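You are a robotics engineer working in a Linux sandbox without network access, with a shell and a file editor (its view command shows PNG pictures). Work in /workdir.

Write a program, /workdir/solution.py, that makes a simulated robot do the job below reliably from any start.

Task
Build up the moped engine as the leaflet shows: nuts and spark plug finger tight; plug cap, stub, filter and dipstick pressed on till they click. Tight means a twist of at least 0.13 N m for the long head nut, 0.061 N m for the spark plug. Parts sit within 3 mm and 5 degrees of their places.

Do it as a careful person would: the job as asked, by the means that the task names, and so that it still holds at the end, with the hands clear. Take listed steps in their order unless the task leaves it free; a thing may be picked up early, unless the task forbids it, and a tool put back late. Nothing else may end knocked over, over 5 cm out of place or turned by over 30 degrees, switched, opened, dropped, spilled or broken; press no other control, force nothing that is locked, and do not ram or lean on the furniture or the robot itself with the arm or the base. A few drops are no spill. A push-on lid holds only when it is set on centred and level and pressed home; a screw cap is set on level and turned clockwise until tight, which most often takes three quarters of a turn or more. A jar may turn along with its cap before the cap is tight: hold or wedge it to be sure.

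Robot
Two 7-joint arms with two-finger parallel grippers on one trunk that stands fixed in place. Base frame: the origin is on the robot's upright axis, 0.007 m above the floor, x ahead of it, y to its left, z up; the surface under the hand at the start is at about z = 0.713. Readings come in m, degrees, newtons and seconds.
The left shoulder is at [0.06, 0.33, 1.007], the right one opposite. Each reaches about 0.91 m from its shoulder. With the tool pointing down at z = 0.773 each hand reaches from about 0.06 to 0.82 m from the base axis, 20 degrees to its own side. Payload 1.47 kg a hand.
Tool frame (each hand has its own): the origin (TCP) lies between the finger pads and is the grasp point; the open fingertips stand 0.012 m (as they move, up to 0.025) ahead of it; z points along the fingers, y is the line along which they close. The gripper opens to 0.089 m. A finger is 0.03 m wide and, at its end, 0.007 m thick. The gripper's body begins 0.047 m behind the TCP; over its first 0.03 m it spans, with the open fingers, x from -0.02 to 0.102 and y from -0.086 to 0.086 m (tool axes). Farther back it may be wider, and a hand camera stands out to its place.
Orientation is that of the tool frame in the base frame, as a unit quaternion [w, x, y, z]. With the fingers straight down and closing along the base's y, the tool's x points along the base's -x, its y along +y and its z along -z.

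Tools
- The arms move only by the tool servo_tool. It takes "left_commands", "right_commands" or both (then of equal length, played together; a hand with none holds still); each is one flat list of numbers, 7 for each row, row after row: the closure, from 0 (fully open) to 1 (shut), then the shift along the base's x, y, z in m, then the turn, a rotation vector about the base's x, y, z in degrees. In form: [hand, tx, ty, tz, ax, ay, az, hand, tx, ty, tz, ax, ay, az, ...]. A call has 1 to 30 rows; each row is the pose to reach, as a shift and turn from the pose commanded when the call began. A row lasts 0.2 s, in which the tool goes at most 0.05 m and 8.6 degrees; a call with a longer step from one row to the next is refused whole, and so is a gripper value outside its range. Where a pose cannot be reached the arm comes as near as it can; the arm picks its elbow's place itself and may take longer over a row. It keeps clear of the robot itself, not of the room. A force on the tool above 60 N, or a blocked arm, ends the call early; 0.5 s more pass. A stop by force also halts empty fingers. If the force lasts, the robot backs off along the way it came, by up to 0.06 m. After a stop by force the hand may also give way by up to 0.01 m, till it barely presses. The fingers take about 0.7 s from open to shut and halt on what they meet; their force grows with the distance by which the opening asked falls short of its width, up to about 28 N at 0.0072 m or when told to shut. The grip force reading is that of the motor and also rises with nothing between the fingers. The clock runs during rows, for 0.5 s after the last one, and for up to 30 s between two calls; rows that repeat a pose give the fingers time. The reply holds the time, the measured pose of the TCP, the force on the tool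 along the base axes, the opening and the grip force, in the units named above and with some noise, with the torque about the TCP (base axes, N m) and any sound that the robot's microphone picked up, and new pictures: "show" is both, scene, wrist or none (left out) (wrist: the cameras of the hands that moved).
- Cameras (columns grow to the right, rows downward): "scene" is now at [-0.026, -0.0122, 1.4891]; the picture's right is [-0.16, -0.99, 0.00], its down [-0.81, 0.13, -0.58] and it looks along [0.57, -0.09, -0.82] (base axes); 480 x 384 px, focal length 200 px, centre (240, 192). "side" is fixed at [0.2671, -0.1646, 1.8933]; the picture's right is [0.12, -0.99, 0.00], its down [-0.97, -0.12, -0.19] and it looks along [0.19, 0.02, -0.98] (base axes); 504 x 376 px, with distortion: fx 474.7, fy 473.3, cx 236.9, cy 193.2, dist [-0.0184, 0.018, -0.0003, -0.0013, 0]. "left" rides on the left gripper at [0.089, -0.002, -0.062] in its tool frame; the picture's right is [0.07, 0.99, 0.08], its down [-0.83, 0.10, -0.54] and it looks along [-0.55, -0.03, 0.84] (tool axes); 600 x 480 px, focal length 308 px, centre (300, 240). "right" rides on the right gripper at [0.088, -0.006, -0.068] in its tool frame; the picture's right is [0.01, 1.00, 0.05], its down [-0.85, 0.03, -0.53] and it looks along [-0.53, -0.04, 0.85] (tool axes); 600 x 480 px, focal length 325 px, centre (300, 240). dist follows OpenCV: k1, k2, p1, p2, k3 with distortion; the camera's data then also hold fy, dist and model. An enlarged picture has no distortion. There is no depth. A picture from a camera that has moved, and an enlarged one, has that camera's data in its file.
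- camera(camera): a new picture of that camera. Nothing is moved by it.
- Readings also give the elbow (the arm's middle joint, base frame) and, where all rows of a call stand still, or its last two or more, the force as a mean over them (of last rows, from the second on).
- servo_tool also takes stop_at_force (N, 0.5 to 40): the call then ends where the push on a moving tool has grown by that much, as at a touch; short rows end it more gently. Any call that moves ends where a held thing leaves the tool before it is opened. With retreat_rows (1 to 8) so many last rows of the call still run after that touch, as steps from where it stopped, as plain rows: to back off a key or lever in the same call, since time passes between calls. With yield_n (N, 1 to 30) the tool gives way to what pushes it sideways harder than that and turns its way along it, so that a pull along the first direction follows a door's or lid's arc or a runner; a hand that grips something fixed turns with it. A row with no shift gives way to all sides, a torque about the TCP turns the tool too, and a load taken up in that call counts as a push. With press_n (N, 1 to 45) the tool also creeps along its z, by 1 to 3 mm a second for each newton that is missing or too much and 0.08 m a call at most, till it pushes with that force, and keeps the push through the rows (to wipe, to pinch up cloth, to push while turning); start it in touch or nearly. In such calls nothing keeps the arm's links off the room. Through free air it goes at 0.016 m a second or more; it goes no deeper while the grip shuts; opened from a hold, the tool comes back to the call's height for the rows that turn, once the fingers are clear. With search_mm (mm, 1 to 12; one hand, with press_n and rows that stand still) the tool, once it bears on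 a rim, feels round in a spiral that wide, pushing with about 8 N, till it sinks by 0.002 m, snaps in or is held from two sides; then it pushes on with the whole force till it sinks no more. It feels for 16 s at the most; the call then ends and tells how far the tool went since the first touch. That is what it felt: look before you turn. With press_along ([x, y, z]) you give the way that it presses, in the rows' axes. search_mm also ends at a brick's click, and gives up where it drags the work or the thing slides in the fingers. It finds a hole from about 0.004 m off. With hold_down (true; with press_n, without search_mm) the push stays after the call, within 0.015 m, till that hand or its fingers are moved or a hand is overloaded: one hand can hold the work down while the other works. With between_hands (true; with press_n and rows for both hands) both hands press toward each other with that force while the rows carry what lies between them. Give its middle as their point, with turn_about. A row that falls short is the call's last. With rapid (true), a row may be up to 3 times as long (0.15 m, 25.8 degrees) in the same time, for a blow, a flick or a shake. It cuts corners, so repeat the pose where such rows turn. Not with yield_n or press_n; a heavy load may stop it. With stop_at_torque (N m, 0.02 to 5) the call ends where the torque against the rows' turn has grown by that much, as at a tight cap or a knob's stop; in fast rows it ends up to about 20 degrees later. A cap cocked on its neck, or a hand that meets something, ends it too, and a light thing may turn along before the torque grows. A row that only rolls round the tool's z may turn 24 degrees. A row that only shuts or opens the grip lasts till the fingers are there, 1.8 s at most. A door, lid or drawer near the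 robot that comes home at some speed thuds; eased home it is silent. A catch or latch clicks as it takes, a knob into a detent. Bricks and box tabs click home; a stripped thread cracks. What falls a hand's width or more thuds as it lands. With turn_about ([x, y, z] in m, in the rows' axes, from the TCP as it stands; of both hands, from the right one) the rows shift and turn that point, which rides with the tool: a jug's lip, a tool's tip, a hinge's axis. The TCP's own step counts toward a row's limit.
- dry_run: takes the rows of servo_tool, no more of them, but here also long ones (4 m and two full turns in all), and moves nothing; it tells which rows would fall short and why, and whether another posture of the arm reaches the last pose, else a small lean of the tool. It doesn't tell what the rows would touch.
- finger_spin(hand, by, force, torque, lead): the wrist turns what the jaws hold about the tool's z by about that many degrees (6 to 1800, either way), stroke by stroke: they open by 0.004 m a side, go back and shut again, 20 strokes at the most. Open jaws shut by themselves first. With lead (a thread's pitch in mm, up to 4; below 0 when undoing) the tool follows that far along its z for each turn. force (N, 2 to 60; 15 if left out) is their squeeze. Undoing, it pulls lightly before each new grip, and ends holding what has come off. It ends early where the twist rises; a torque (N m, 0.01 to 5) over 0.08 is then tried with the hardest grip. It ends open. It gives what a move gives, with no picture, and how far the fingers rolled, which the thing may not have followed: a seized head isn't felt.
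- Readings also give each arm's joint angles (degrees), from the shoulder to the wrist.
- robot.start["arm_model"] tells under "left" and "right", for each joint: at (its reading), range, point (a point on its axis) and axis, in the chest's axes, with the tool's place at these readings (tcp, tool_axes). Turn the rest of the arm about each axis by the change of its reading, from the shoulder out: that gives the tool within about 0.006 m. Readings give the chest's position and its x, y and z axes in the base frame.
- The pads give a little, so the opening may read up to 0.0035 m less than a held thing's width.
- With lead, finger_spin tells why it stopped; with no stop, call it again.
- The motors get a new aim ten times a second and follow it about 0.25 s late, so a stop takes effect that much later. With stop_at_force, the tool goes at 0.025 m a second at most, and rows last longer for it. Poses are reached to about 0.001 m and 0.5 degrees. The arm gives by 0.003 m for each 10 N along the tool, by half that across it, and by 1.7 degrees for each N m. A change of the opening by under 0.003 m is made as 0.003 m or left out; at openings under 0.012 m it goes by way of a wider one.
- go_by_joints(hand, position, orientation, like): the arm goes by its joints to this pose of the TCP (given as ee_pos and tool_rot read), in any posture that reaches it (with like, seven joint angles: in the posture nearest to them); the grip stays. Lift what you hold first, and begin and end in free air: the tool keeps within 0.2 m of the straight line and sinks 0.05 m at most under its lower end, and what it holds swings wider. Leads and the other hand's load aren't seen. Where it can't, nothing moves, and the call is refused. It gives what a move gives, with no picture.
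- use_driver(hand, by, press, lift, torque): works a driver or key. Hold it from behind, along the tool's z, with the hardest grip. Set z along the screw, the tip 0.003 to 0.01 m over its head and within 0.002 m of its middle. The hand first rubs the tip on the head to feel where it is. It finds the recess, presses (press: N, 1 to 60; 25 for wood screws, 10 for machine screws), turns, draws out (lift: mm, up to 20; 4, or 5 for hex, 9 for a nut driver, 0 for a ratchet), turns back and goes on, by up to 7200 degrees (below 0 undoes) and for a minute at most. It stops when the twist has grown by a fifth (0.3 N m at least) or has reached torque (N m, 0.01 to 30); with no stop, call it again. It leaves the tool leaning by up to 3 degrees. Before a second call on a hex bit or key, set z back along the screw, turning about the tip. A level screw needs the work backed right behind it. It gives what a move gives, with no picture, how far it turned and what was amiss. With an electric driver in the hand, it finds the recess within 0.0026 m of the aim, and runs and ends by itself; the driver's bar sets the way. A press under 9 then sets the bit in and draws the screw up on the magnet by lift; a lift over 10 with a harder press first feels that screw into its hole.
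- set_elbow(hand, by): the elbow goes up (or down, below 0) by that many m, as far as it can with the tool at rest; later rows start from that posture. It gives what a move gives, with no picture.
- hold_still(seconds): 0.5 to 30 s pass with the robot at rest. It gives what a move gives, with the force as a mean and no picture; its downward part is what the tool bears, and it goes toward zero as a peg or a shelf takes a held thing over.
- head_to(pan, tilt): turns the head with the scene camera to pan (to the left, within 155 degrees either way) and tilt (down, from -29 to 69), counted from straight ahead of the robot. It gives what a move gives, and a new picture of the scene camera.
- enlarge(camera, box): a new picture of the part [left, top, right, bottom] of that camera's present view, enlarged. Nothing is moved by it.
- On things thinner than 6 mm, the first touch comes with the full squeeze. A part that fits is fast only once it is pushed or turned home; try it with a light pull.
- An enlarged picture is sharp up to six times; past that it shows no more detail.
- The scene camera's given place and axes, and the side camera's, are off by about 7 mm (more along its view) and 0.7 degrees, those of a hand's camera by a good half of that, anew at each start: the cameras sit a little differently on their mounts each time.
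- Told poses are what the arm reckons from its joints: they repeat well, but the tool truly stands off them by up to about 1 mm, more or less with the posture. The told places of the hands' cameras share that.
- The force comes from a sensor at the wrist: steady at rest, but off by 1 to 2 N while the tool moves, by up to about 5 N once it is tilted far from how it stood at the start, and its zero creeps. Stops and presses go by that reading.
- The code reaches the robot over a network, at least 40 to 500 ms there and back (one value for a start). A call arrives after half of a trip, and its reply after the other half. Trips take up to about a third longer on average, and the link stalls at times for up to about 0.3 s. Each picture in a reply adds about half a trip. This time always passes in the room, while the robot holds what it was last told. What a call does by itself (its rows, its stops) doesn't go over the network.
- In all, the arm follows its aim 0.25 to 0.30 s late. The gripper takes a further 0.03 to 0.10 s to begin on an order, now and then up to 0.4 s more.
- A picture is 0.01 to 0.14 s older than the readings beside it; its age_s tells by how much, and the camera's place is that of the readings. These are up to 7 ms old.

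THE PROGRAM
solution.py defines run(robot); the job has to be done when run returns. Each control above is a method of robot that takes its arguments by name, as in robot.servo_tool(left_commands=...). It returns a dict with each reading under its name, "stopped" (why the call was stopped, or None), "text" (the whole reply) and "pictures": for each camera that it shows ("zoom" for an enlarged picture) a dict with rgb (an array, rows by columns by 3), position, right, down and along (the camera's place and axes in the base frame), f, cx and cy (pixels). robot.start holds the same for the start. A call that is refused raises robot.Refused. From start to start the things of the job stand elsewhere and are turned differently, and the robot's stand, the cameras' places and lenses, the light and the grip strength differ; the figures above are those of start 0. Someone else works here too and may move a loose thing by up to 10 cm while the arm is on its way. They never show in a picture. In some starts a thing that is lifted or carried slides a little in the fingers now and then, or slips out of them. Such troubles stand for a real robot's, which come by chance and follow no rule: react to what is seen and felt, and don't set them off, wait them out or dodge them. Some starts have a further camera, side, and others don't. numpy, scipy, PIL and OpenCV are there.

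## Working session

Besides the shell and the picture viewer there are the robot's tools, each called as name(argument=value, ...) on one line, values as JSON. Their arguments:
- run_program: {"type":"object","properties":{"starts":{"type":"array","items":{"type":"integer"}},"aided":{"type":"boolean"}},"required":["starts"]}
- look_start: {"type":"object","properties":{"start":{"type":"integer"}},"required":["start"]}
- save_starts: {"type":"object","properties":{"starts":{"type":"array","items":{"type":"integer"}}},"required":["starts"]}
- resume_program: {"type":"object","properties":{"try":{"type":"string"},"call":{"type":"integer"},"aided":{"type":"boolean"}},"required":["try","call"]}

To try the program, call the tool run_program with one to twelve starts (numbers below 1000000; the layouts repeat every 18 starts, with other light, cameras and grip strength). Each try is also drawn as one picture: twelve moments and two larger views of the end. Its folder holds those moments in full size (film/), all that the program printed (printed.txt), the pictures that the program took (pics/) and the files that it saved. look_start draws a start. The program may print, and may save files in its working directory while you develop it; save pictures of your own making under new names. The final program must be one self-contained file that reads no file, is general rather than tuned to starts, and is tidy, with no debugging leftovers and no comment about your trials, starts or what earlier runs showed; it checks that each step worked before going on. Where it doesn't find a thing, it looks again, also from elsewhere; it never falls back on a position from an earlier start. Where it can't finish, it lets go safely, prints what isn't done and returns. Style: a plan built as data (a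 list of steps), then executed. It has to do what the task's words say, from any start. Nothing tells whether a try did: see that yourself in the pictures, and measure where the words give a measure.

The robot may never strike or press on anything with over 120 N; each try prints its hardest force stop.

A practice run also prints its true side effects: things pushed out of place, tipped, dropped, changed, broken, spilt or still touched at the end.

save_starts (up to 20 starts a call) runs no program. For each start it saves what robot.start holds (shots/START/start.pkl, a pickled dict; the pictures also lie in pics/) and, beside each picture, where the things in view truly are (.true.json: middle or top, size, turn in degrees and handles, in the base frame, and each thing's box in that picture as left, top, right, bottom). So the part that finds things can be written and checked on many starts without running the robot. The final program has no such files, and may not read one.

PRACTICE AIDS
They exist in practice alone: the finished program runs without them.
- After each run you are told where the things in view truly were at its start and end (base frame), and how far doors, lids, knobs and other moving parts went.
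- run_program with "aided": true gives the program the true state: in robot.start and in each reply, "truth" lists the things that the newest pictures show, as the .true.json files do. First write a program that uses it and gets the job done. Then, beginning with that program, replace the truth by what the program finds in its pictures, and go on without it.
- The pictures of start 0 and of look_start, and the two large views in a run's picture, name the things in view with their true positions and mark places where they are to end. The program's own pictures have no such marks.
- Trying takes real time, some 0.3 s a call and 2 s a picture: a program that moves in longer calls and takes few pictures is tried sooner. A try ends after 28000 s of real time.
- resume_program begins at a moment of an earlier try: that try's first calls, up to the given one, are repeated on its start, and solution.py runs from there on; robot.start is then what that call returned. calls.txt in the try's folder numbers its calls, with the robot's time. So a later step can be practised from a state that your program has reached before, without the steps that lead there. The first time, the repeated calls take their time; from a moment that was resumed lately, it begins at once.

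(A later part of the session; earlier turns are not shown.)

```bash
cd /workdir && cat src/90_job.py
```

```text
# ---------------------------------------------------------------- doing the job

def hand_pose(yaw, lean):
    """Fingers down, then leaning with the camera on the upper side if the lean is positive."""
    return turn(Z, yaw) @ turn(Y, lean) @ DOWN


def grasp_pose(point, yaw, lean, width, depth):
    """The tool pose with the point amid the pads, whose lowest corner is then that far below it."""
    slope, side = np.tan(np.radians(abs(lean))) + 1e-9, np.copysign(1, lean)
    chord = -depth * slope, min(depth / slope, 2 * HALF_FINGER * np.hypot(1, slope) - depth * slope)
    corner = point - depth * Z - side * np.mean(chord) * hand_pose(yaw, 0)[:3, 0]
    return shift(corner) @ hand_pose(yaw, lean) @ shift(side * HALF_FINGER, 0, -fingertip(width))


def raised(T, by):
    return shift(by * Z) @ T


def awkwardness(grasp, part):
    """Grows as the hand leans, both where it takes the part and where it will hold it upright."""
    return (angle(grasp[:3, 2], -part.pose[:3, 2]) ** 2 + angle(grasp[:3, 2], -Z) ** 2 / 2) / 80 ** 2


def pick_way(grasp):
    return [grasp @ shift(-by * Z) for by in (0.06, 0.025, 0.003)] + [raised(grasp, 0.004)]


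class Job:
    def __init__(self, robot):
        self.robot, self.bench = robot, Bench()
        self.arms = right, left = [Arm(robot, self.bench, name) for name in ("right", "left")]
        right.other, left.other = left, right
        self.last, self.setbacks, self.rest = right, 0, None

    def easiest(self, costs):
        """The index of the least cost. After a setback it is a fairly low one, so that the next try differs."""
        costs = costs + min(0.15 * self.setbacks, 0.5) * CHANCE.random(np.shape(costs))
        if not np.isfinite(costs).any():
            raise Trouble("there is no room for a hand")
        return np.unravel_index(costs.argmin(), costs.shape)

    def go(self, ways, gap, but=(), extra=0):
        """Takes a hand, so far open, to the start of the easiest of the ways. Returns its arm and the way's number."""
        which, k = self.easiest([arm.costs(ways, gap, but) + extra for arm in self.arms])
        arm = self.last = self.arms[which]
        arm.other.park()
        arm.travel(*ways[k])
        arm.set_gap(gap)
        return arm, k

    # ---- finding the parts

    def overview(self):
        picture = self.robot.head_to(pan=0, tilt=52)["pictures"]["scene"]
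        return View(picture, told_pose(picture))

    def sweep(self, arm):
        """Views of the table from all round that arm's side."""
        views = []
        arm.other.park()
        arm.set_gap(FULL_GAP)
        for x, y, z, yaw, lean in SURVEY:
            options = [[shift(x, arm.side * (y - by), z) @ hand_pose(arm.side * yaw, lean)] for by in (0, 0.07, 0.14)]
            costs = arm.costs(options, FULL_GAP) + (0, 0.1, 0.2)
            if np.isfinite(costs.min()):
                arm.travel(*options[costs.argmin()])
                views.append(arm.look())
        arm.park()
        return views

    def survey(self):
        bench, views, spots = self.bench, [], []
        bench.find_table(self.overview())
        bench.unexplored = [Thing(Shape(bulk=[block(700, 1200, 0, 220)], size=MM), bench.table.pose)]
        for arm in self.arms:
            arm.park()
        overview = self.overview()
        bench.find_table(overview)
        for arm in self.arms:
            own = self.sweep(arm)
            arm.fix, seen = calibrate(own)
            for view in own:
                view.camera = view.camera @ arm.fix
            views += own
            spots += list(seen)
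        bench.find_engine(views, np.array(spots))
        bench.find_leaflet(overview, views)
        bench.find_table(overview, views)
        bench.find_kit(views)
        bench.unexplored = []

    def view_of(self, part):
        """Takes a hand to where its camera sees the part from close by."""
        poses = [shift(part.middle) @ hand_pose(yaw, lean) @ shift(-0.02, 0, -distance)
                 for distance in (0.13, 0.22) for lean in (20, 0, 40) for yaw in range(0, 360, 30)]
        points = apply(part.pose, part.shape.corners[::5])
        extra = np.repeat([0, 0.1, 0.1, 0.2, 0.3, 0.3], 12)
        for k, T in enumerate(poses):
            eye = apply(T, self.arms[0].eye)
            extra[k] += 3 * np.any([t.hides(points, eye, -MM) for t in self.bench.things(part)], 0).mean()
        arm = self.go([[T] for T in poses], 0.06, extra=extra)[0]
        return arm.look(part.middle + grid(*[part.shape.radius + 0.01] * 2))

    def inspect(self, part):
        """Looks at a part from close by and corrects its pose. Tells whether it is there."""
        bench, view = self.bench, self.view_of(part)
        rest = round(angle(part.pose[:3, 2], Z)), (part.bottom - bench.height) / MM
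        fit = bench.recognise(part.kind, part.middle, [view], [rest], 8 * MM, bench.things(part))
        note("locate", part, fit, [view])  #D
        if fit.score > 0.45:
            part.pose = fit.pose
        return fit.score > 0.45

    def look_round(self, arm):
        """Whole views from above where the hand is."""
        views, place = [], np.r_[arm.tool[:2, 3], self.bench.height]
        for lean in (35, 10, -5):
            options = [[shift(place) @ hand_pose(yaw, lean) @ shift(-0.3 * Z)] for yaw in range(0, 360, 30)]
            with suppress(Trouble):
                views.append(self.go(options, FULL_GAP)[0].look())
        return views

    def locate(self, kind):
        """A loose part of that kind, just seen from close by."""
        bench = self.bench
        for look in (None, lambda: self.look_round(self.last), lambda: sum(map(self.sweep, self.arms), [])):
            if look:
                fits = bench.find(kind, look(), 1)[:2]
                print("  leads", [(round(f.score, 2), f.pose[:3, 3].round(3)) for f in fits])  #D
                leads = [Thing(bench.shape(kind), fit.pose, kind) for fit in fits if fit.score > 0.2]
                bench.parts[:0] = leads
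            else:
                leads = [part for part in bench.all_of(kind) if part not in bench.mounted][:1]
            for k, part in enumerate(leads):
                if self.inspect(part):
                    bench.parts = [p for p in bench.parts if p not in leads[k + 1:]]
                    return part
                bench.parts.remove(part)
        raise Trouble(f"no {kind.name} is to be seen")

    # ---- taking and putting

    def seat(self, step):
        return self.bench.engine.pose @ shift(np.multiply(step.seat, self.bench.size))

    def height(self, part, step):
        """How far the part is above its seat, in mm of the nominal size."""
        return (part.pose - self.seat(step))[2, 3] / self.bench.size

    def seat_way(self, step, tool):
        """The way to a tool pose that holds the part in its seat; it begins where the camera sees past the part."""
        size = self.bench.size
        clear, loose = (step.mouth - step.seat[2]) * size, step.loose * size
        away = unit(np.maximum(tool[:3, :3] @ (-0.85, 0, -0.53), (-1, -1, 0)))
        way = [raised(tool, by) for by in (clear + 0.025, clear, (clear + loose) / 2, loose)]
        return [shift(0.075 * away) @ way[0], *way] if step.hold.width > 50 else way

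    def grasps(self, part, hold):
        """Families of tool poses that grip the part where it rests; those of one family hold it alike."""
        size, axis = self.bench.size, part.pose[:3, 2]
        if abs(axis[2]) < 0.7:
            families = [[heading(axis)], [heading(axis) + 180]]
        else:
            families = [heading(part.pose[:, 0]) + np.arange(0, 360, part.kind.period or 15)]
        floor = self.bench.height if part.kind.period == 180 else part.bottom
        for yaws, z, lean in itertools.product(families, hold.heights, (0, 10, 20, 30, 42, 54, -10, -20, -30)):
            if abs(lean) <= hold.lean:
                point = apply(part.pose, z * size * Z)
                depth = min(hold.depth * size, point[2] - floor - 0.5 * MM)
                yield [grasp_pose(point, yaw + hold.skew, lean, hold.width * size, depth) for yaw in yaws]

    def choose(self, part, hold, places, way, extra):
        """The easiest way to take the part to one of the places: its cost, the arm, the grasp and the place."""
        gap, families = hold.width * self.bench.size + OPENING, list(self.grasps(part, hold))
        options = [(np.finfo(float).max, None, None, None)]
        for arm in self.arms:
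            picks = arm.costs([pick_way(g) for family in families for g in family], gap, [part])
            for family, pick in zip(families, picks.reshape(len(families), -1)):
                if np.isfinite(pick.min()):
                    grasp = family[self.easiest(pick)[0]]
                    put = arm.costs([way(tool) for tool in places @ inv(part.pose) @ grasp], gap, [part])
                    options.append((extra(grasp) + pick.min() + put.min(), arm, grasp, places[put.argmin()]))
        return options[self.easiest([option[0] for option in options])[0]]

    def pick(self, arm, part, grasp, hold):
        bench, width = self.bench, hold.width * self.bench.size
        self.last = arm
        arm.other.park()
        arm.set_gap(width + OPENING)
        arm.travel(*pick_way(grasp))
        views, screens = [arm.look(part.middle + grid(*[part.shape.radius + 0.005] * 2))], bench.things(part)
        fit = search(part.shape, [part.pose], grid(4 * MM, 0.5 * MM), views, 0.5 * MM, screens, 200)[0]
        fit = refine(part.shape, fit.pose, views, (2, 2, 0.2, 0, 0, 5), 1.5 * MM, screens)
        note("hover", part, fit, views)  #D
        if fit.score < 0.38:
            raise Trouble(f"the {part.kind.name} has been moved")
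        grasp, part.pose = fit.pose @ inv(part.pose) @ grasp, fit.pose
        arm.move(grasp @ shift(-0.03 * Z))
        if not arm.feel(raised(grasp, 3 * MM)):
            reach = (fingertip(width + OPENING) - fingertip(width)) * grasp[2, 2]
            low = Thing(finger_shape(width), grasp).bottom - part.bottom
            if arm.feel(raised(grasp, -reach - 3 * MM if 0 < low < MM else 0), 3, 0.008):
                arm.move(raised(arm.tool, reach + 0.5 * MM))
            arm.set_gap(0)
            print("  gripped", round(arm.gap / bench.size, 1), ((arm.tool - grasp)[:3, 3] / MM).round(1))  #D
            if (3 * MM if hold.skew else width - 4 * MM) < arm.gap < width + 4 * MM:
                self.rest = part.pose
                arm.take(part)
                arm.grip[1, 3] -= apply(arm.grip, hold.heights[0] * bench.size * Z)[1]
                on_engine = part.bottom > bench.height + 0.05
                if not arm.feel(raised(arm.tool, 0.03 + on_engine * max(bench.engine.top - part.bottom, 0)), 20):
                    return
            arm.held = None
            arm.set_gap(width + OPENING)
        arm.move(grasp @ shift(-0.06 * Z))
        raise Trouble(f"the fingers did not get the {part.kind.name}")

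    def measure_grip(self, arm):
        """Sees how the part sits in the fingers, and tells whether it has slid."""
        part, axes = arm.held, arm.tool[:3, :3]
        view = arm.look(part.middle + grid(*[0.7 * part.shape.radius + 5 * MM] * 2, (X, Y, Z)))
        screens, pads = self.bench.things(part), apply(arm.tool, (fingertip(arm.gap) - 5 * MM) * Z)
        poses = [about(pads, turn(axes[:, 1], by)) @ part.pose for by in range(-21, 22, 3)]
        slid = search(part.shape, poses, grid(10 * MM, 0.8 * MM, axes.T[::2]), [view], 0.4 * MM, screens, 200)[0]
        kept, slid = (refine(part.shape, T, [view], (1, 0.3, 1, 1, 3, 1), 1.5 * MM, screens, axes)
                      for T in (part.pose, slid.pose))
        fit = slid if slid.score > kept.score + 0.04 else kept
        note("grip", part, fit, [view], arm.tool)  #D
        if fit.score < 0.35:
            return False
        moved = norm(apply(fit.pose - part.pose, part.shape.corners), axis=1).max()
        arm.grip, part.pose = inv(arm.tool) @ fit.pose, fit.pose
        return moved > 2.5 * MM

    def put_down(self, arm, places):
        """Sets the held part down at the easiest of the places."""
        part = arm.held
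        self.measure_grip(arm)
        ways = [pick_way(raised(place, by) @ inv(arm.grip)) for by in (2 * MM, 10 * MM) for place in places]
        k, = self.easiest(arm.costs(ways, arm.gap + OPENING, [part]) + np.repeat([0, 1], len(places)))
        place = places[k % len(places)]
        arm.travel(raised(ways[k][-1], 0.04), ways[k][-1])
        self.measure_grip(arm)
        arm.feel(raised(place, -5 * MM) @ inv(arm.grip), speed=0.015)
        arm.release()
        part.pose = place
        arm.move(raised(arm.tool, 0.05))

    def makeshift_holds(self, part, hold):
        """Holds at the part's middle, from all sides, that will do to get it out of a corner."""
        for skew in (0, 90, 30, -30, 60, -60):
            hold = hold._replace(heights=[part.shape.middle[2] / self.bench.size], lean=55, skew=skew)
            closing = next(self.grasps(part, hold))[0][:3, 1]
            width = np.ptp(apply(part.pose, part.shape.corners) @ closing)
            if width + OPENING < FULL_GAP:
                yield hold._replace(width=width / self.bench.size)

    def set_aside(self, part, step, seats):
        """Moves a part that lies awkwardly to a place from which it is easy to take it to its seat."""
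        gap, places = step.hold.width * self.bench.size + OPENING, self.bench.free_places(part, part.pose)
        grasps = [family[0] for family in self.grasps(part, step.hold)]
        handy = inv(part.pose) @ min(grasps, key=lambda grasp: awkwardness(grasp, part))
        onward = np.min([arm.costs([pick_way(T) for T in places @ handy], gap, [part])
                         + arm.costs([self.seat_way(step, T) for T in seats @ handy], gap, [part]).min()
                         for arm in self.arms], 0)
        places = places[np.argsort(onward)[:12]]
        for hold in (step.hold, *self.makeshift_holds(part, step.hold)):
            cost, arm, grasp, _ = self.choose(part, hold, places, pick_way, lambda g: angle(g[:3, 2], -Z) / 200)
            if arm:
                print("  aside", np.sort(onward)[0].round(2), hold.skew, round(cost, 2), arm.name, round(angle(grasp[:3, 2], -Z)))  #D
                self.pick(arm, part, grasp, hold)
                return self.put_down(arm, places)
        raise Trouble(f"there is no room to grip the {part.kind.name}")

    def insert(self, arm, step, turned):
        """Brings the held part over its seat, feels it onto what guides it, slides it down and lets go."""
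        bench, part = self.bench, arm.held
        clear = step.mouth - step.seat[2]

        def tool(height=0):
            return raised(self.seat(step) @ turned @ inv(arm.grip), height * bench.size)

        def report(tag):  #D
            print("  " + tag, ((part.pose - self.seat(step))[:3, 3] / bench.size).round(1))  #D
        def lower():
            heights = np.arange(step.loose, -4, -0.5)
            hand = np.r_[arm.hand(arm.gap), arm.hand(arm.gap + OPENING)]
            free = bench.crowding(carried(np.array([tool(h) for h in heights]), hand), [part]).max(1) < 0.85
            lowest = heights[max(np.cumprod(free).sum() - 1, 0)]
            arm.move(tool(clear + 20))
            touched = arm.feel(tool(clear + 3)) or arm.feel(tool(lowest), speed=0.012)
            report(f"low {lowest} felt")  #D
            if self.measure_grip(arm) and self.height(part, step) > clear - 15:
                return False
            if touched and clear - 4 < self.height(part, step) < clear + 3.5:
                arm.bear_down(8, 2, search_mm=3)
                report("searched")  #D
            elif touched and step.loose < self.height(part, step) < clear:
                arm.bear_down(step.hold.push, 10, yield_n=2)
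                report("pushed")  #D
            astray = norm((part.pose - self.seat(step))[:2, 3])
            return self.height(part, step) < clear - 3 and astray < 4 * MM

        arm.travel(*self.seat_way(step, tool()))
        for attempt in range(4):
            self.measure_grip(arm)
            bench.sight_engine(arm.look(apply(self.seat(step), grid(0.05, 0.05) + clear * bench.size * Z)), arm.name)
            with suppress(Slipped):
                if not lower():
                    arm.move(raised(arm.tool, (clear + 20 - self.height(part, step)) * bench.size))
                    arm.move(self.seat_way(step, tool())[0])
                    continue
            arm.release()
            arm.move(raised(arm.tool, (clear + 30 - self.height(part, step)) * bench.size))
            return
        raise Trouble(f"the {part.kind.name} does not go on")

    def bring(self, step):
        """Finds the part and leaves it on what guides it to its seat."""
        turns = np.array([turn(Z, by) for by in range(0, 360, 180 if step.kind.period == 180 else 15)])
        seats = self.seat(step) @ turns
        for tolerable in (1.3, 2, 3):
            part = self.locate(step.kind)
            cost, arm, grasp, seat = self.choose(part, step.hold, seats, lambda tool: self.seat_way(step, tool),
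                                                 lambda g: 1.5 * awkwardness(g, part))
            print("  plan", arm and (round(cost, 2), arm.name, round(angle(grasp[:3, 2], -Z)), round(angle(grasp[:3, 2], -part.pose[:3, 2]))))  #D
            if cost < tolerable:
                self.pick(arm, part, grasp, step.hold)
                self.insert(arm, step, inv(self.seat(step)) @ seat)
                return part
            self.set_aside(part, step, seats)
        raise Trouble(f"the {step.kind.name} cannot be taken to its seat")

    # ---- fastening

    def find_on_seat(self, arm, part, step):
        """Sees where on the way down to its seat the part is."""
        bench = self.bench
        view = arm.look(apply(self.seat(step), part.shape.middle + grid(0.05, 0.05) + step.loose / 3 * bench.size * Z))
        bench.sight_engine(view, arm.name)
        seat, screens = self.seat(step), bench.things(part)
        poses = [seat @ turn(Z, by) for by in (range(0, 60, 6) if part.kind.period == 60 else [0])]
        heights = np.arange(-4, step.mouth - step.seat[2], 0.5)[:, None, None] * bench.size * Z
        offsets = heights + grid(1.2 * MM, 0.4 * MM, [unit(np.cross(seat[:3, 3] - view.eye, Z))])
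        fit = search(part.shape, poses, offsets.reshape(-1, 3), [view], 0.6 * MM, screens, 200)[0]
        fit = refine(part.shape, fit.pose, [view], (0.1, 0.1, 2, 0.5, 0.5, 3), 1.5 * MM, screens)
        note("after", Thing(part.shape, seat, part.kind), fit, [view], screens=screens)  #D
        if fit.score < 0.27:
            raise Trouble(f"the {part.kind.name} is not on its seat")
        part.pose = fit.pose

    def come_over(self, part, step, height, gap):
        """Takes a hand upright over the part. Returns the arm, and the pose with its fingertips at that height."""
        def tool(yaw):
            tips = (self.height(part, step) + height) * self.bench.size + fingertip(gap)
            return shift(apply(self.seat(step), tips * Z)) @ hand_pose(yaw, 0)

        yaws = range(0, 360, 30)
        arm, k = self.go([[raised(tool(yaw), by) for by in (0.04, 0.004)] for yaw in yaws], gap, [part])
        self.find_on_seat(arm, part, step)
        return arm, tool(yaws[k])

    def slide(self, part, step):
        """Pushes a gasket down the studs with the edges of both fingers, which are level if there is room."""
        size, gaps = self.bench.size, np.tile(step.fasten.gaps, 4) * self.bench.size

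        def way(k):
            lean, past_middle = (90, 14 * MM) if k < 4 else (78, 2 * MM)
            down = (self.seat(step) @ shift(1.5 * size * Z) @ hand_pose(90 * k, lean)
                    @ shift(HALF_FINGER, 0, past_middle - fingertip(gaps[k])))
            return [raised(down, 0.055) @ shift(-0.06 * Z), *(raised(down, by) for by in (0.055, 0.025, 0.002))]

        arm, k = self.go([way(k) for k in range(8)], 0.066, [part], np.repeat([0, 1], 4))
        self.bench.sight_engine(arm.look(), arm.name)
        if not arm.feel(way(k)[1]):
            self.bench.sight_engine(arm.look(), arm.name)
            arm.set_gap(gaps[k])
            arm.feel(raised(way(k)[-1], -0.012), 20)
            arm.bear_down(15, 10, yield_n=2)
            print("  slid", ((arm.tool - way(k)[-1])[:3, 3] / MM + 2 * Z).round(1))  #D
            arm.feel(raised(arm.tool, 0.008), 20)
            arm.set_gap(0.066)
            arm.move(way(k)[1])
        arm.move(way(k)[0])

    def screw(self, part, step):
        arm, tool = self.come_over(part, step, step.fasten.height, step.hold.width * self.bench.size + OPENING)
        arm.move(raised(tool, 0.025))
        stopped = "in the way" if arm.feel(tool) else ""
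        for _ in range(4):
            stopped = stopped or arm.call("finger_spin", hand=arm.name, by=1800, lead=step.fasten.pitch,
                                          torque=step.fasten.torque)
        print("  spun", ((arm.tool - tool)[:3, 3] / MM).round(1))  #D
        arm.set_gap(step.hold.width * self.bench.size + OPENING)
        arm.move(raised(arm.tool, 0.045))
        if "torque asked for" not in stopped:
            raise Trouble(f"the {part.kind.name} is not tight")

    def press(self, part, step):
        """Presses a part home. If it makes no click, it is tried with a pull and then pressed once more."""
        if not self.clicks_home(part, step):
            fast = self.holds_fast(part, step)
            if not self.clicks_home(part, step) and not fast:
                raise Trouble(f"the {part.kind.name} has not clicked")

    def clicks_home(self, part, step):
        """Pushes on a part's top, harder and harder, and tells whether it was heard or felt to click."""
        arm, tool = self.come_over(part, step, step.fasten.height, 0)
        arm.move(raised(tool, 8 * MM))
        arm.clicks = 0
        arm.feel(raised(tool, -10 * MM), speed=0.008)
        before = arm.tool[2, 3]
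        print("  touched", ((arm.tool - tool)[:3, 3] / MM).round(1))  #D
        for force in (15, 30, 45):
            if not arm.clicks:
                arm.bear_down(force, 8, yield_n=2)
                print("  pressed", force, ((arm.tool - tool)[:3, 3] / MM).round(1), arm.force.round())  #D
        if not arm.clicks:
            arm.feel(raised(arm.aim, -5 * MM), 7, 0.002)
            print("  pressed more", ((arm.tool - tool)[:3, 3] / MM).round(1), arm.force.round())  #D
        arm.bear_down(3, 12, yield_n=2)
        clicked = arm.clicks or before - arm.tool[2, 3] > 0.8 * MM
        print("  sunk", round((before - arm.tool[2, 3]) / MM, 1))  #D
        arm.move(raised(tool, 0.04))
        return clicked

    def holds_fast(self, part, step):
        """Tries a part with a light pull."""
        gap = step.hold.width * self.bench.size + OPENING
        arm, tool = self.come_over(part, step, step.hold.heights[0] - step.hold.depth, gap)
        arm.feel(tool)
        arm.set_gap(0)
        fast = arm.feel(raised(tool, 5 * MM), 2, 0.004)
        print("  pulled", fast, ((arm.tool - tool)[:3, 3] / MM).round(1))  #D
        fast = fast and (arm.tool - tool)[2, 3] < 1.5 * MM
        arm.set_gap(gap)
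        arm.move(raised(tool, 0.05))
        return fast

    def finish(self, part, step):
        """Fastens the part and makes sure that it is home. What will not slide is left for the next part to push."""
        for tries_left in (2, 1, 0):
            left_to_next = type(step.fasten) is Slide and self.setbacks > 4
            try:
                if step.fasten and not left_to_next:
                    {Slide: self.slide, Screw: self.screw, Press: self.press}[type(step.fasten)](part, step)
                elif tries_left < 2:
                    self.view_of(part)
                self.find_on_seat(self.last, part, step)
                if abs(self.height(part, step)) > 2.7 and not left_to_next:
                    raise Trouble(f"the {part.kind.name} is not home")
                part.pose = shift(self.seat(step)[:3, 3]) @ turn(Z, heading(part.pose[:, 0]))
                return self.bench.mounted.append(part)
            except Trouble as trouble:
                if not tries_left:
                    raise
                self.setback(trouble)

    # ---- the steps

    def setback(self, trouble):
        """Counts a trouble, and takes an empty hand off what it may touch."""
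        print(f"Trying again: {trouble}.")
        self.setbacks += 1
        arm = self.last
        if not arm.held and self.bench.crowding(carried(arm.tool[None], arm.hand(arm.gap))).max() > 0:
            with suppress(Trouble):
                arm.set_gap(arm.gap + 4 * MM)
                arm.straight(raised(arm.tool, 0.06), 0.025)

    def let_go(self):
        """Sets down what a hand may hold: on the bare table if it gets there, else on what is below it."""
        for arm in self.arms:
            if arm.held:
                with suppress(Trouble):
                    self.put_down(arm, self.bench.free_places(arm.held, self.rest))
            if arm.held:
                with suppress(Trouble):
                    above = arm.tool
                    arm.feel(raised(above, self.bench.height - arm.held.bottom))
                    arm.release()
                    arm.move(above)

    def do(self, step):
        self.setbacks = 0
        while self.setbacks < 10:
            try:
                return self.finish(self.bring(step), step)
            except Trouble as trouble:
                self.setback(trouble)
                self.let_go()
        raise Trouble(f"the {step.kind.name} could not be fitted")


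def run(robot):
    job, steps = Job(robot), list(PLAN)
    try:
        job.survey()
        while steps:
            job.do(steps[0])
            steps.pop(0)
        print("The engine is built up.")
    except Trouble as trouble:
        print(f"Stopped: {trouble}. Not done: {', '.join(step.kind.name for step in steps)}.")
    for arm in (job.last, job.last.other):
        with suppress(Trouble):
            arm.park()
```

```bash
cd /workdir && ls dev && cat dev/build.py dev/harness.py dev/m_first.py dev/m_drop.py dev/off.py dev/sv.py dev/t_kit.py dev/two.sh dev/lg.sh dev/notes.py tmp/ed.py; ls; df -h . | tail -1
```

```text
base0.py
build.py
cal0.py
fake.py
fitparts.py
harness.py
kin0.py
lg.sh
load.py
m_drop.py
m_first.py
m_nut.py
m_servo.py
m_x.py
notes.py
off.py
par.sh
shapefit.py
sheet.py
show.py
spy.sh
state.py
sv.py
t_base.py
t_find.py
t_flip.py
t_gask.py
t_kit.py
t_leaf.py
t_map.py
t_mem.py
t_one.py
t_pat.py
t_plan.py
t_size.py
t_wood.py
t_x.py
truth.py
two.sh
x_survey.py
"""build.py [main.py [state.pkl]]; without arguments: the clean final file"""
import sys,glob,zlib,base64,pickle
s=''.join(open(f).read() for f in sorted(glob.glob('/workdir/src/*.py')))
if len(sys.argv)>1:
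    st=None
    if len(sys.argv)>2:
        raw=open(sys.argv[2],'rb').read(); st=base64.b64encode(zlib.compress(raw)).decode(); print('call',pickle.loads(raw)['n'])
    s+=f'\nSTATE = {st!r}\n'+open('/workdir/dev/harness.py').read()+open(sys.argv[1]).read()
else:
    s=''.join(l for l in s.splitlines(True) if not l.rstrip().endswith('#D'))
    for k,l in enumerate(s.splitlines()):
        if len(l)>120: print('long',k+1,l)
    print(len(s.splitlines()),'lines',len(s),'bytes')
compile(s,'solution.py','exec'); open('/workdir/solution.py','w').write(s)
import pickle, base64, zlib, time, traceback, io
np.set_printoptions(suppress=True, linewidth=200, precision=4)
DEV = dict(n=0, t=0, k=0, t0=time.time())
import builtins
LOG = open('log.txt', 'w')
def print(*a, file=None, flush=True):
    builtins.print(*a, file=file or LOG, flush=True)
class Spy:
    def __init__(self, robot): self._r = robot; self.start = robot.start; self.Refused = robot.Refused; self.log = open('spy.txt', 'w')
    def __getattr__(self, name):
        f = getattr(self._r, name)
        def g(**kw):
            DEV['n'] += 1
            try: r = f(**kw)
            except self._r.Refused as ex:
                print(f"  [{DEV['n']}] {name} REFUSED {ex}", np.round(kw.get('like', 0)), [a.joints.round() for a in DEV['job'].arms]); DEV['n'] -= 1; raise
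            DEV['t'] = r.get('time_s', DEV['t']); DEV['truth'] = r.get('truth') or DEV.get('truth')
            h = kw.get('hand') or ('left' if 'left_commands' in kw else 'right')
            short = {k: (np.round(v[-7:], 4).tolist(), len(v) // 7) if k.endswith('commands') else np.round(v, 3).tolist() if isinstance(v, list) else v for k, v in kw.items()}
            std = ('text', 'pictures', 'truth', 'time_s', 'chest position', 'chest axes', 'head pan, tilt')
            extra = {k: v for k, v in r.items() if k not in std and not k.startswith(('left_', 'right_', 'stopped ')) and 'joints allow' not in k and k != 'stops so far' and v is not None}
            own = {k[len(h) + 1:]: v for k, v in r.items() if k.startswith(h + '_') and 'elbow' not in k}
            print(DEV['n'], DEV['t'], name, short, '->', own, extra, file=self.log, flush=True)
            if name not in ('camera', 'enlarge', 'head_to') and extra: print(f"  [{DEV['n']}]", ' | '.join(f"{'' if k == 'stopped' else k + ': '}{str(v).split('; the commanded')[0]}" for k, v in extra.items()).replace('the force on the tool changed by as much as was asked', 'F').replace('stopped in ', '').replace('it sank and bears again, or is held from two sides', 'SANK').replace(f'the {h} tool went since the first touch', 'went').replace('the twist at the wrist rose to the torque asked for', 'TIGHT'))
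            if name == 'go_by_joints' and abs(np.array(kw['like']) - own['joint angles']).max() > 12: print('  POSTURE', short['like'], own['joint angles'])
            return r
        return g
def note(tag, thing, fit, views, frame=np.eye(4), screens=None):
    DEV['k'] += 1; name = f"n{DEV['n']:04d}_{DEV['k']:03d}_{tag}"
    if fit is not None:
        d = (apply(fit.pose, thing.shape.middle) - thing.middle) @ frame[:3, :3] / MM
        print(f"  {name} {fit.score:.2f}", d.round(1), (turn_between(thing.pose, fit.pose) @ frame[:3, :3]).round(1) if tag == 'grip' else round(angle(fit.pose[:3, 2], Z), 1) if tag == 'after' else '')
    v = views[-1]; im = np.ascontiguousarray(v.rgb).copy()
    for T, col in ((thing.pose, (255, 0, 255)),) + (((fit.pose, (0, 255, 0)),) if fit is not None else ()):
        for u, w in outline(thing.shape, T, v, 2500 if thing.kind is None else 400, DEV['job'].bench.things(thing) if screens is None else screens)[1]: im[int(w), int(u)] = col
    cv2.imwrite(name + '.jpg', im[..., ::-1], [1, 92])
    pickle.dump(dict(tag=tag, kind=thing.kind and thing.kind.name, pose=thing.pose, fit=fit and tuple(fit), frame=frame, size=DEV['job'].bench.size,
                     things=[(t.kind and t.kind.name, t.pose) for t in DEV['job'].bench.things(thing)], engine=DEV['job'].bench.engine.pose, truth=DEV.get('truth'), mounted=[(t.kind.name, t.pose) for t in DEV['job'].bench.mounted],
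                     views=[dict(rgb=x.rgb, f=x.f, cx=x.centre[0], cy=x.centre[1], camera=x.camera, tool=x.screens[0].pose, gap=2 * abs(x.screens[0].shape.corners[:8, 1]).min()) for x in views]), open(name + '.pkl', 'wb'))
def save_state(job, tag):
    b = job.bench
    def th(t, drawing): return (t.shape.radius / Shape(**drawing).radius, t.pose)
    st = dict(sightings=b.sightings, size=b.size, table=b.table.pose, engine=b.engine.pose, surveyed=b.surveyed, leaflet=th(b.leaflet, LEAFLET), parts=[(p.kind.name, *th(p, p.kind.drawing)) for p in b.parts],
              mounted=[b.parts.index(p) for p in job.bench.mounted], arms=[(a.mount, a.fix, a.closure, a.eye, a.lens['f'], vars(a.chain)) for a in job.arms], n=DEV['n'])
    pickle.dump(st, open(f'state_{tag}.pkl', 'wb'))
def load_state(robot, st):
    K = {k.name: k for k in globals().values() if isinstance(k, Kind)}
    job = Job.__new__(Job); job.robot = robot; b = job.bench = Bench(); b.size = st['size']; b.surveyed = st.get('surveyed', st['engine'])
    b.table, b.walls = Thing(Shape(**TABLE, size=MM), st['table']), Thing(Shape(**WALLS, size=MM), st['table'])
    b.engine, b.leaflet = Thing(Shape(**ENGINE, size=b.size), st['engine']), Thing(Shape(**LEAFLET, size=st['leaflet'][0]), st['leaflet'][1])
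    b.parts = [Thing(Shape(**K[n].drawing, size=s), T, K[n]) for n, s, T in st['parts']]
    job.bench.mounted = [b.parts[k] for k in st['mounted']]; job.arms = []; DEV['n'] = st['n']; r = robot.hold_still(seconds=0.5)
    for name, (mount, fix, cl, eye, f, chain) in zip(('right', 'left'), st['arms']):
        a = Arm.__new__(Arm); a.robot, a.bench, a.name, a.side = robot, b, name, 1 if name == 'left' else -1
        a.chain = Chain.__new__(Chain); vars(a.chain).update(chain); a.clicks = 0; a.read(r); a.lens = dict(rgb=np.zeros((480, 600, 3), 'u1'), f=f, cx=300, cy=240)
        a.mounts, a.fix, a.eye, a.closure, a.held, a.grip = [mount] * 20, fix, eye, cl, None, None; a.aim = a.tool; a.clicks = 0; job.arms.append(a)
    job.arms[0].other, job.arms[1].other = job.arms[::-1]
    job.last, job.setbacks, job.rest = job.arms[0], 0, None; b.sightings = st.get('sightings', {})
    return job
def begin(robot):
    robot = Spy(robot)
    if STATE: job = DEV['job'] = load_state(robot, pickle.loads(zlib.decompress(base64.b64decode(STATE))))
    else:
        job = DEV['job'] = Job(robot); job.survey(); save_state(job, 0)
        print('survey', DEV['n'], DEV['t'], round(job.bench.size / MM, 3), job.bench.engine.pose[:3, 3], len(job.bench.parts))
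    return job
def steps(job, upto=99):
    for k in range(len(job.bench.mounted), min(upto, len(PLAN))):
        print(f"STEP {k} {PLAN[k].kind.name} call {DEV['n']} t {DEV['t']} real {time.time() - DEV['t0']:.0f}", flush=True)
        try: job.do(PLAN[k])
        except Trouble as ex:
            print('TROUBLE', ex, [f.name for f in traceback.extract_tb(ex.__traceback__)]); return False
        except Exception:
            print('CRASH', traceback.format_exc()); return False
        save_state(job, k + 1)
    for arm in (job.last, job.last.other): arm.park()
    print('DONE', DEV['n'], DEV['t'])
    return True
import fcntl, ctypes, os
cv2.setNumThreads(1)
def _gate(first, last):
    f0, f1 = getattr(Bench, first), getattr(Job, last)
    def a(*args):
        if not DEV.get('lock'): DEV['lock'] = open(f'/tmp/gate{os.getpid() // 7 % 3}', 'w'); fcntl.flock(DEV['lock'], fcntl.LOCK_EX)
        return f0(*args)
    def b(*args):
        try: return f1(*args)
        finally: View.blurred_edges.cache_clear(); ctypes.CDLL('libc.so.6').malloc_trim(0); DEV.get('lock') and DEV.pop('lock').close()
    setattr(Bench, first, a); setattr(Job, last, b)
_gate('find_engine', 'survey')
def run(robot):
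    job = begin(robot); steps(job)
def run(robot):
    job = begin(robot); rng = np.random.default_rng(int(robot.start['left_ee_pos'][0] * 1e4)); pick = Job.pick; done = set()
    def dropping(self, arm, part, grasp, hold):
        pick(self, arm, part, grasp, hold); k = len(self.bench.mounted)
        if k not in done:
            done.add(k); by = np.r_[rng.normal(0, 0.012, 2), rng.uniform(0, 0.11)]
            arm.straight(shift(by) @ arm.tool, 0.15); arm.release(); print('  DROPPED', (by / MM).round(), part.middle.round(3))
            raise Slipped('dropped')
    Job.pick = dropping
    for k, step in enumerate(PLAN):
        if type(step.fasten) is Screw and k != 12: step = step._replace(fasten=None, seat=(*step.seat[:2], step.seat[2] + 6), loose=2)
        print(f"STEP {k} {step.kind.name} call {DEV['n']} t {DEV['t']} real {time.time() - DEV['t0']:.0f}", flush=True)
        job.setbacks = 0
        try:
            while job.setbacks < 4:
                try: job.finish(job.bring(step), step); break
                except Trouble as ex: job.setback(ex); job.let_go()
            else:
                print('TROUBLE gave up'); job.bench.mounted.append(Thing(job.bench.shape(WASHER), job.bench.engine.pose @ shift(0.03 * Z), WASHER))
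        except Exception: print('CRASH', traceback.format_exc()); return
        save_state(job, k + 1)
"""offline job from a saved state"""
import glob,pickle,sys,time,os
exec(''.join(open(f).read() for f in sorted(glob.glob('/workdir/src/*.py'))))
os.chdir('/workdir/tmp'); STATE=None
exec(open('/workdir/dev/harness.py').read()); del print
def off_job(run,k,right=None,left=None):
    st=pickle.load(open(f'/workdir/runs/{run}/state_{k}.pkl','rb'))
    class R:
        class Refused(Exception): pass
        def hold_still(s,seconds):
            d={}
            for h in('left','right'):
                d.update({h+'_joint angles':[3,-53,0,126.5,0,106.5,3],h+'_wrist_force':[0,0,0],h+'_torque':[0,0,0],h+'_finger_gap':.066,h+'_tool_rot':[0,1,0,0],h+'_ee_pos':[.24,.32 if h=='left' else -.32,1.15]})
            return d
    job=load_state(R(),st); DEV['job']=job
    for a,j in zip(job.arms,(right,left)):
        def swing(goal,a=a):
            a.joints=np.array(goal,float); a.aim=a.tool=a.chain.forward(a.joints[None])[0][0]; a.trail.append(a.joints.round())
        a.swing=swing; a.trail=[]
        if j is not None: a.swing(j)
    return job
"""survey views and bench of a run"""
exec(open('/workdir/dev/off.py').read())
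import json
KINDS={k.name:k for k in globals().values() if isinstance(k,Kind)}
TRUE={'base gasket':'base gasket','cylinder barrel':'finned cylinder barrel','copper head gasket':'copper head gasket','cylinder head':'cylinder head','washer':'thick washer','head nut':'long head nut','spark plug':'spark plug','plug cap':'spark plug cap','intake stub':'intake stub','air filter':'air filter','dipstick':'oil dipstick','drilled block':'drilled wooden block','wooden cube':'dipstick block','peg board':'washer peg board','gasket rest':'gasket rest'}
def pic(f):
    d=json.load(open(f)); d['rgb']=cv2.imread(f[:-5]+'.png')[...,::-1].copy(); return d
def run_views(run,job,files):
    V=[]
    for f in files:
        a=job.arms['left' in os.path.basename(f)]; p=pic(f)
        V.append(View(p,told_pose(p)@a.fix,[Thing(finger_shape(FULL_GAP),told_pose(p)@inv(a.mount))]))
    return V
def survey_of(run):
    job=off_job(run,0); F=sorted(glob.glob(f'/workdir/runs/{run}/pics/*.json'),key=lambda f:int(os.path.basename(f).split('_')[0]))
    F=F[:min(k for k,f in enumerate(F) if 'zoom' in f)]
    return job,run_views(run,job,[f for f in F if ('left' in f or 'right' in f) and '/000_' not in f])
def truth_of(run):
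    s=int(run.split('start')[1])%18+18
    return pickle.load(open('/workdir/data/truths.pkl','rb'))[s]
RUNS=[r.split('/')[-2] for r in sorted(glob.glob('/workdir/runs/0*/state_0.pkl')) if r.split('/')[-2]>'025']
exec(open('/workdir/dev/sv.py').read())
for run in (RUNS[int(sys.argv[1])::2] if len(sys.argv[1])==1 else sys.argv[1:]):
    job,V=survey_of(run); b=job.bench; b.parts=[]; t0=time.time(); out=run[-2:]; FF={}; f0=b.find
    def find(kind,v,n): FF[kind.name]=f0(kind,v,n); return FF[kind.name]
    b.find=find; b.find_kit(V); truth=truth_of(run)
    for kind,n in KIT:
        F=FF.get(kind.name,[Fit(0,1,1)]); P=b.all_of(kind); tr=[t['centre'] for t in truth if t['name']==TRUE[kind.name]]
        err=max([min(norm((p.middle-t)[:2]) for p in P) for t in tr]+[0]) if P else 1
        if err>.007 or not F or F[:n][-1].score<.3: out+=f" | {kind.name.split()[-1][:4]} {F[:n][-1].score if F else 0:.2f}/{F[n].score if len(F)>n else 0:.2f}"+(f' ERR {err*1000:.0f}' if err>.007 else '')
    print(out.replace('0.','.'),'w',[round(f.score*100) for f in FF['washer'][:6]],f't{time.time()-t0:.0f}',flush=True); View.blurred_edges.cache_clear()
#!/bin/bash
cd /workdir; (python $1 0 > tmp/o1 2>&1 & python $1 1 > tmp/o2 2>&1; wait; cat tmp/o1 tmp/o2)
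#!/bin/bash
# lg.sh run [from-regexp] [to-regexp]: compact log, one line per step
sed -n "/${2:-.}/,/${3:-^NEVER}/p" /workdir/runs/$1/log.txt | sed -E 's/n0*([0-9]+)_[0-9]+_//; s/ +/ /g; s/\[ /[/g; s/ \]/]/g; s/-0\.([] ])/0\1/g; s/\.([] ])/\1/g; s/\b0\./\./g; s/ \((left|right) hand\)//; s/, /,/g; s/row [0-9]+: //; s/fingers rolled: //; s/ \| strokes: [0-9]+//; s/ $//; s/ \| stops so far.*//; /stops so far/d; s/np.float64//g; /POSTURE/d; s/array//g; s/Trying again: (the )?/!/; s/REFUSED it found.*/REFUSED/; s/(hover [.0-9]+) .*/\1/; s/^ //' | tr '\n' ';' | sed 's/STEP/\nSTEP/g'; echo
exec(open('/workdir/dev/state.py').read())
def load_note(f):
    d=pickle.load(open(f,'rb')); d['V']=[View(v,v['camera'],[Thing(finger_shape(round(v['gap'],4)),v['tool'])]) for v in d['views']]; d['name']=f.split('start')[-1][:-4]; return d
def notes(run,pat='*'): return [load_note(f) for f in sorted(glob.glob(f'/workdir/runs/{run}/n*{pat}.pkl'))]
import re
def sub(f,a,b,n=1):
    p='/workdir/src/'+f; s=open(p).read(); assert s.count(a)>=1,(f,a); assert n==0 or s.count(a)==n,(f,a,s.count(a)); open(p,'w').write(s.replace(a,b))
data
dev
pics
runs
shots
solution.py
src
start0
tmp
/dev/vda        252G  8.6G   73G  11% /
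```

```bash
cd /workdir && grep -n -B4 -A3 "slipped out\|left the tool" runs/0[12]*/log.txt | cut -c1-190 | head -120
```

```text
runs/021_start18/log.txt-220-  pressed 10 [ 0.4  0.2 -1.3] [-3.59 -1.41  9.16]
runs/021_start18/log.txt-221-  pressed 20 [ 0.3  0.2 -1.3] [-7.84 -3.48 18.86]
runs/021_start18/log.txt-222-  pressed 30 [ 0.3  0.2 -1.4] [-13.04  -5.68  29.06]
runs/021_start18/log.txt-223-  pressed 45 [ 0.3  0.2 -1.4] [-20.45  -8.99  43.51]
runs/021_start18/log.txt:224:  [472] row 3 (right hand): the held thing left the tool
runs/021_start18/log.txt:225:  TROUBLE the right arm stopped: stopped in row 3 (right hand): the held thing left the tool; the commanded pose is now the measured one
runs/021_start18/log.txt-226-  n0474_120_locate 0.76 [ 0.1  0.3 -1.4] 
runs/021_start18/log.txt-227-  plan 0.12 right 10
runs/021_start18/log.txt-228-  n0479_121_hover 0.74 [ 0.  -0.  -0.8] 
--
runs/021_start18/log.txt-239-  pressed 10 [ 0.   0.2 -1.1] [-3.46 -2.11  8.85]
runs/021_start18/log.txt-240-  pressed 20 [ 0.   0.2 -1.2] [-9.28 -4.39 19.06]
runs/021_start18/log.txt-241-  pressed 30 [ 0.   0.2 -1.2] [-14.51  -6.45  29.27]
runs/021_start18/log.txt-242-  pressed 45 [ 0.   0.2 -1.2] [-21.94  -9.41  43.86]
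runs/021_start18/log.txt:243:  [503] row 3 (right hand): the held thing left the tool
runs/021_start18/log.txt:244:  TROUBLE the right arm stopped: stopped in row 3 (right hand): the held thing left the tool; the commanded pose is now the measured one
runs/021_start18/log.txt-245-  n0505_127_locate 0.75 [ 0.5  0.4 -1.2] 
runs/021_start18/log.txt-246-  plan 0.13 right 10
runs/021_start18/log.txt-247-  n0509_128_hover 0.73 [-0.  -0.  -0.7] 
--
runs/021_start18/log.txt-253-  low -1.5 felt [0.1 0.7 4.3]
runs/021_start18/log.txt-254-  n0526_132_engine 0.31 [ 0.  -0.4  0.2] 
runs/021_start18/log.txt-255-  n0526_133_after 0.77 [-0.2  0.1  1. ] 0.2
runs/021_start18/log.txt-256-  [528] row 6 (right hand): F
runs/021_start18/log.txt:257:  [529] row 4 (right hand): the held thing left the tool | heard: snap
runs/021_start18/log.txt:258:  TROUBLE the right arm stopped: stopped in row 4 (right hand): the held thing left the tool; the commanded pose is now the measured one
runs/021_start18/log.txt-259-TROUBLE gave up ['steps', 'do']
--
runs/021_start33/log.txt-215-  pressed 10 [0.3 0.5 2.7] [-1.82 -1.22  9.22]
runs/021_start33/log.txt-216-  pressed 20 [2.3 0.8 1.5] [-1.99 -1.92 17.71]
runs/021_start33/log.txt-217-  pressed 30 [2.4 0.9 1.4] [-4.29 -4.18 28.4 ]
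runs/021_start33/log.txt-218-  pressed 45 [2.7 0.9 1.2] [-9.3  -7.88 42.92]
runs/021_start33/log.txt:219:  [440] row 3 (right hand): the held thing left the tool
runs/021_start33/log.txt:220:  TROUBLE the right arm stopped: stopped in row 3 (right hand): the held thing left the tool; the commanded pose is now the measured one
runs/021_start33/log.txt-221-  n0442_117_locate 0.50 [-0.1  2.   0.2] 
runs/021_start33/log.txt-222-  plan 0.03 right 0
runs/021_start33/log.txt-223-  n0445_118_hover 0.41 [0.1 0.  0.4] 
--
runs/025_start24/log.txt-170-  n0482_090_hover 0.75 [0.1 0.1 0.4] 
runs/025_start24/log.txt-171-  [485] row 4 (left hand): F
runs/025_start24/log.txt-172-  gripped 14.9 [ 0.2 -0.2  1.4]
runs/025_start24/log.txt-173-  n0489_091_grip 0.84 [ 0.6 -0.  -0.7] [-0.1  0.3  0.3]
runs/025_start24/log.txt:174:  [490] stopped (left hand): the held thing left the tool | heard: thud
runs/025_start24/log.txt-175-  POSTURE [3.52, 22.045, 1.4, 62.454, -0.685, 105.49, -0.42] [10.3, 34.0, 2.3, 67.5, -1.8, 91.0, 0.1]
runs/025_start24/log.txt:176:Trying again: the head nut slipped out.
runs/025_start24/log.txt-177-  n0494_092_locate 0.06 [-6.2 -9.  -0.4] 
runs/025_start24/log.txt-178-  leads [(np.float64(0.61), array([0.425, 0.39 , 0.72 ])), (np.float64(0.24), array([ 0.433, -0.168,  0.719]))]
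runs/025_start24/log.txt-179-  n0506_093_locate 0.81 [ 1.1 -4.3  0. ] 
--
runs/025_start29/log.txt-238-  plan (np.float64(1.24), 'left', 54, 41)
runs/025_start29/log.txt-239-  n0564_118_hover 0.68 [ 0.2 -0.2 -0.9] 
runs/025_start29/log.txt-240-  [567] row 3 (left hand): F
runs/025_start29/log.txt-241-  gripped 12.0 [0.4 0.4 1.4]
runs/025_start29/log.txt:242:  [570] row 5 (left hand): the held thing left the tool
runs/025_start29/log.txt:243:Trying again: the spark plug slipped out.
runs/025_start29/log.txt-244-  n0574_119_locate 0.39 [ 2.6  3.2 -0.7] 
runs/025_start29/log.txt-245-  leads [(np.float64(0.54), array([0.411, 0.23 , 0.73 ])), (np.float64(0.34), array([0.458, 0.024, 0.73 ]))]
runs/025_start29/log.txt-246-  n0588_120_locate 0.72 [-0.  -0.1 -0.3] 
--
runs/026_start44/log.txt-17-  n0089_010_locate 0.94 [0.4 0.  0.8] 
runs/026_start44/log.txt-18-  plan (np.float64(0.05), 'left', 0, 0)
runs/026_start44/log.txt-19-  n0092_011_hover 0.90 [ 0.2 -0.2 -0.8] 
runs/026_start44/log.txt-20-  gripped 60.1 [ 0.  -0.4 -0.1]
runs/026_start44/log.txt:21:  [97] row 6 (left hand): the held thing left the tool
runs/026_start44/log.txt:22:Trying again: the cylinder barrel slipped out.
runs/026_start44/log.txt-23-  n0103_012_locate 0.22 [ 3.6 -2.6 -1.7] 
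runs/026_start44/log.txt-24-  leads [(np.float64(0.88), array([0.524, 0.318, 0.723])), (np.float64(0.18), array([0.623, 0.656, 0.723]))]
runs/026_start44/log.txt-25-  n0117_013_locate 0.94 [0.2 0.2 1.1] 
--
runs/028_start41/log.txt-9-  [60] row 5 (left hand): F
runs/028_start41/log.txt-10-touch [-1.1  1.1 -4.7] [0.  0.2 0.2] 67.7
runs/028_start41/log.txt-11-pressed [-0.7  1.  -5. ] [-1.36 -0.1   6.64] 68.6
runs/028_start41/log.txt-12-press8 [1.  1.7 0.1] [0.24 0.19 8.48] 47.7
runs/028_start41/log.txt:13:  [64] row 3 (left hand): the held thing left the tool
runs/028_start41/log.txt-14-lifted [-1.1  0.9 20.3] [ 0.1  0.1 -0.1] 50.3
runs/028_start41/log.txt-15-  [68] row 15 (left hand): F
runs/028_start41/log.txt-16-  n0071_007_see 0.95 [-0.2 -0.7 -0.1] 
runs/028_start41/log.txt-17-  [73] row 5 (left hand): F
runs/028_start41/log.txt-18-touch [-1.8  0.6 -4.4] [ 0.  -0.1  0.8] 68.6
runs/028_start41/log.txt-19-pressed [-0.7  1.4 -4.1] [-4.61  1.3  14.49] 65.2
runs/028_start41/log.txt-20-press15 [ 2.3  0.9 -0.4] [-0.85 -0.89 15.17] 47.4
runs/028_start41/log.txt:21:  [77] row 4 (left hand): the held thing left the tool
runs/028_start41/log.txt-22-lifted [-0.9  0.4 20.2] [-0.1  0.1 -0.4] 50.3
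runs/028_start41/log.txt-23-  [81] row 15 (left hand): F
runs/028_start41/log.txt-24-  n0084_010_see 0.93 [-0.2 -2.   0.1] 
--
runs/029_start58/log.txt-30-  n0108_017_locate 0.97 [0.8 0.3 0. ] 
runs/029_start58/log.txt-31-  plan (np.float64(0.1), 'left', 0, 0)
runs/029_start58/log.txt-32-  n0111_018_hover 0.97 [ 0.3 -0.2  0.2] 
runs/029_start58/log.txt-33-  gripped 57.8 [-0.3  0.2  0.2]
runs/029_start58/log.txt:34:  [117] stopped (left hand): the held thing left the tool
runs/029_start58/log.txt-35-  POSTURE [16.98, 14.803, 0.0, 83.771, 0.262, 81.424, -67.036] [44.6, 39.9, 2.1, 86.9, -1.0, 57.1, -37.5]
runs/029_start58/log.txt:36:Trying again: the copper head gasket slipped out.
runs/029_start58/log.txt-37-  n0123_019_locate 0.07 [-6.1  1.6 -0.2] 
runs/029_start58/log.txt-38-  leads [(np.float64(0.48), array([ 0.544, -0.087,  0.733])), (np.float64(0.24), array([ 0.449, -0.029,  0.734]))]
runs/029_start58/log.txt-39-  n0137_020_locate 0.43 [-2.2 -3.4 -0. ] 
--
runs/029_start59/log.txt-39-Trying again: the fingers did not get the base gasket.
runs/029_start59/log.txt-40-  n0132_020_locate 0.73 [-1.6 -0.2 -0. ] 
runs/029_start59/log.txt-41-  plan (np.float64(0.23), 'left', 0, 1)
runs/029_start59/log.txt-42-  n0136_021_hover 0.61 [ 0.6 -0.3  0.1] 
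runs/029_start59/log.txt:43:  [140] row 1 (left hand): the held thing left the tool
runs/029_start59/log.txt-44-  gripped 46.3 [4.3 0.2 4.9]
runs/029_start59/log.txt-45-Trying again: the fingers did not get the base gasket.
runs/029_start59/log.txt-46-  n0148_022_locate 0.85 [-0.1  0.4  0. ] 
--
runs/029_start59/log.txt-62-  n0186_028_locate 0.51 [ 0.2  0.7 -0. ] 
runs/029_start59/log.txt-63-  plan (np.float64(0.26), 'left', 0, 1)
runs/029_start59/log.txt-64-  n0190_029_hover 0.40 [ 0.9 -1.   0.1] 
runs/029_start59/log.txt-65-  [193] row 2 (left hand): F
runs/029_start59/log.txt:66:  [195] row 1 (left hand): the held thing left the tool
runs/029_start59/log.txt-67-  gripped 46.3 [ 3.5 -0.1  4.9]
runs/029_start59/log.txt-68-Trying again: the fingers did not get the base gasket.
runs/029_start59/log.txt-69-  n0203_030_locate 0.61 [-0.2  1.2 -0. ] 
```

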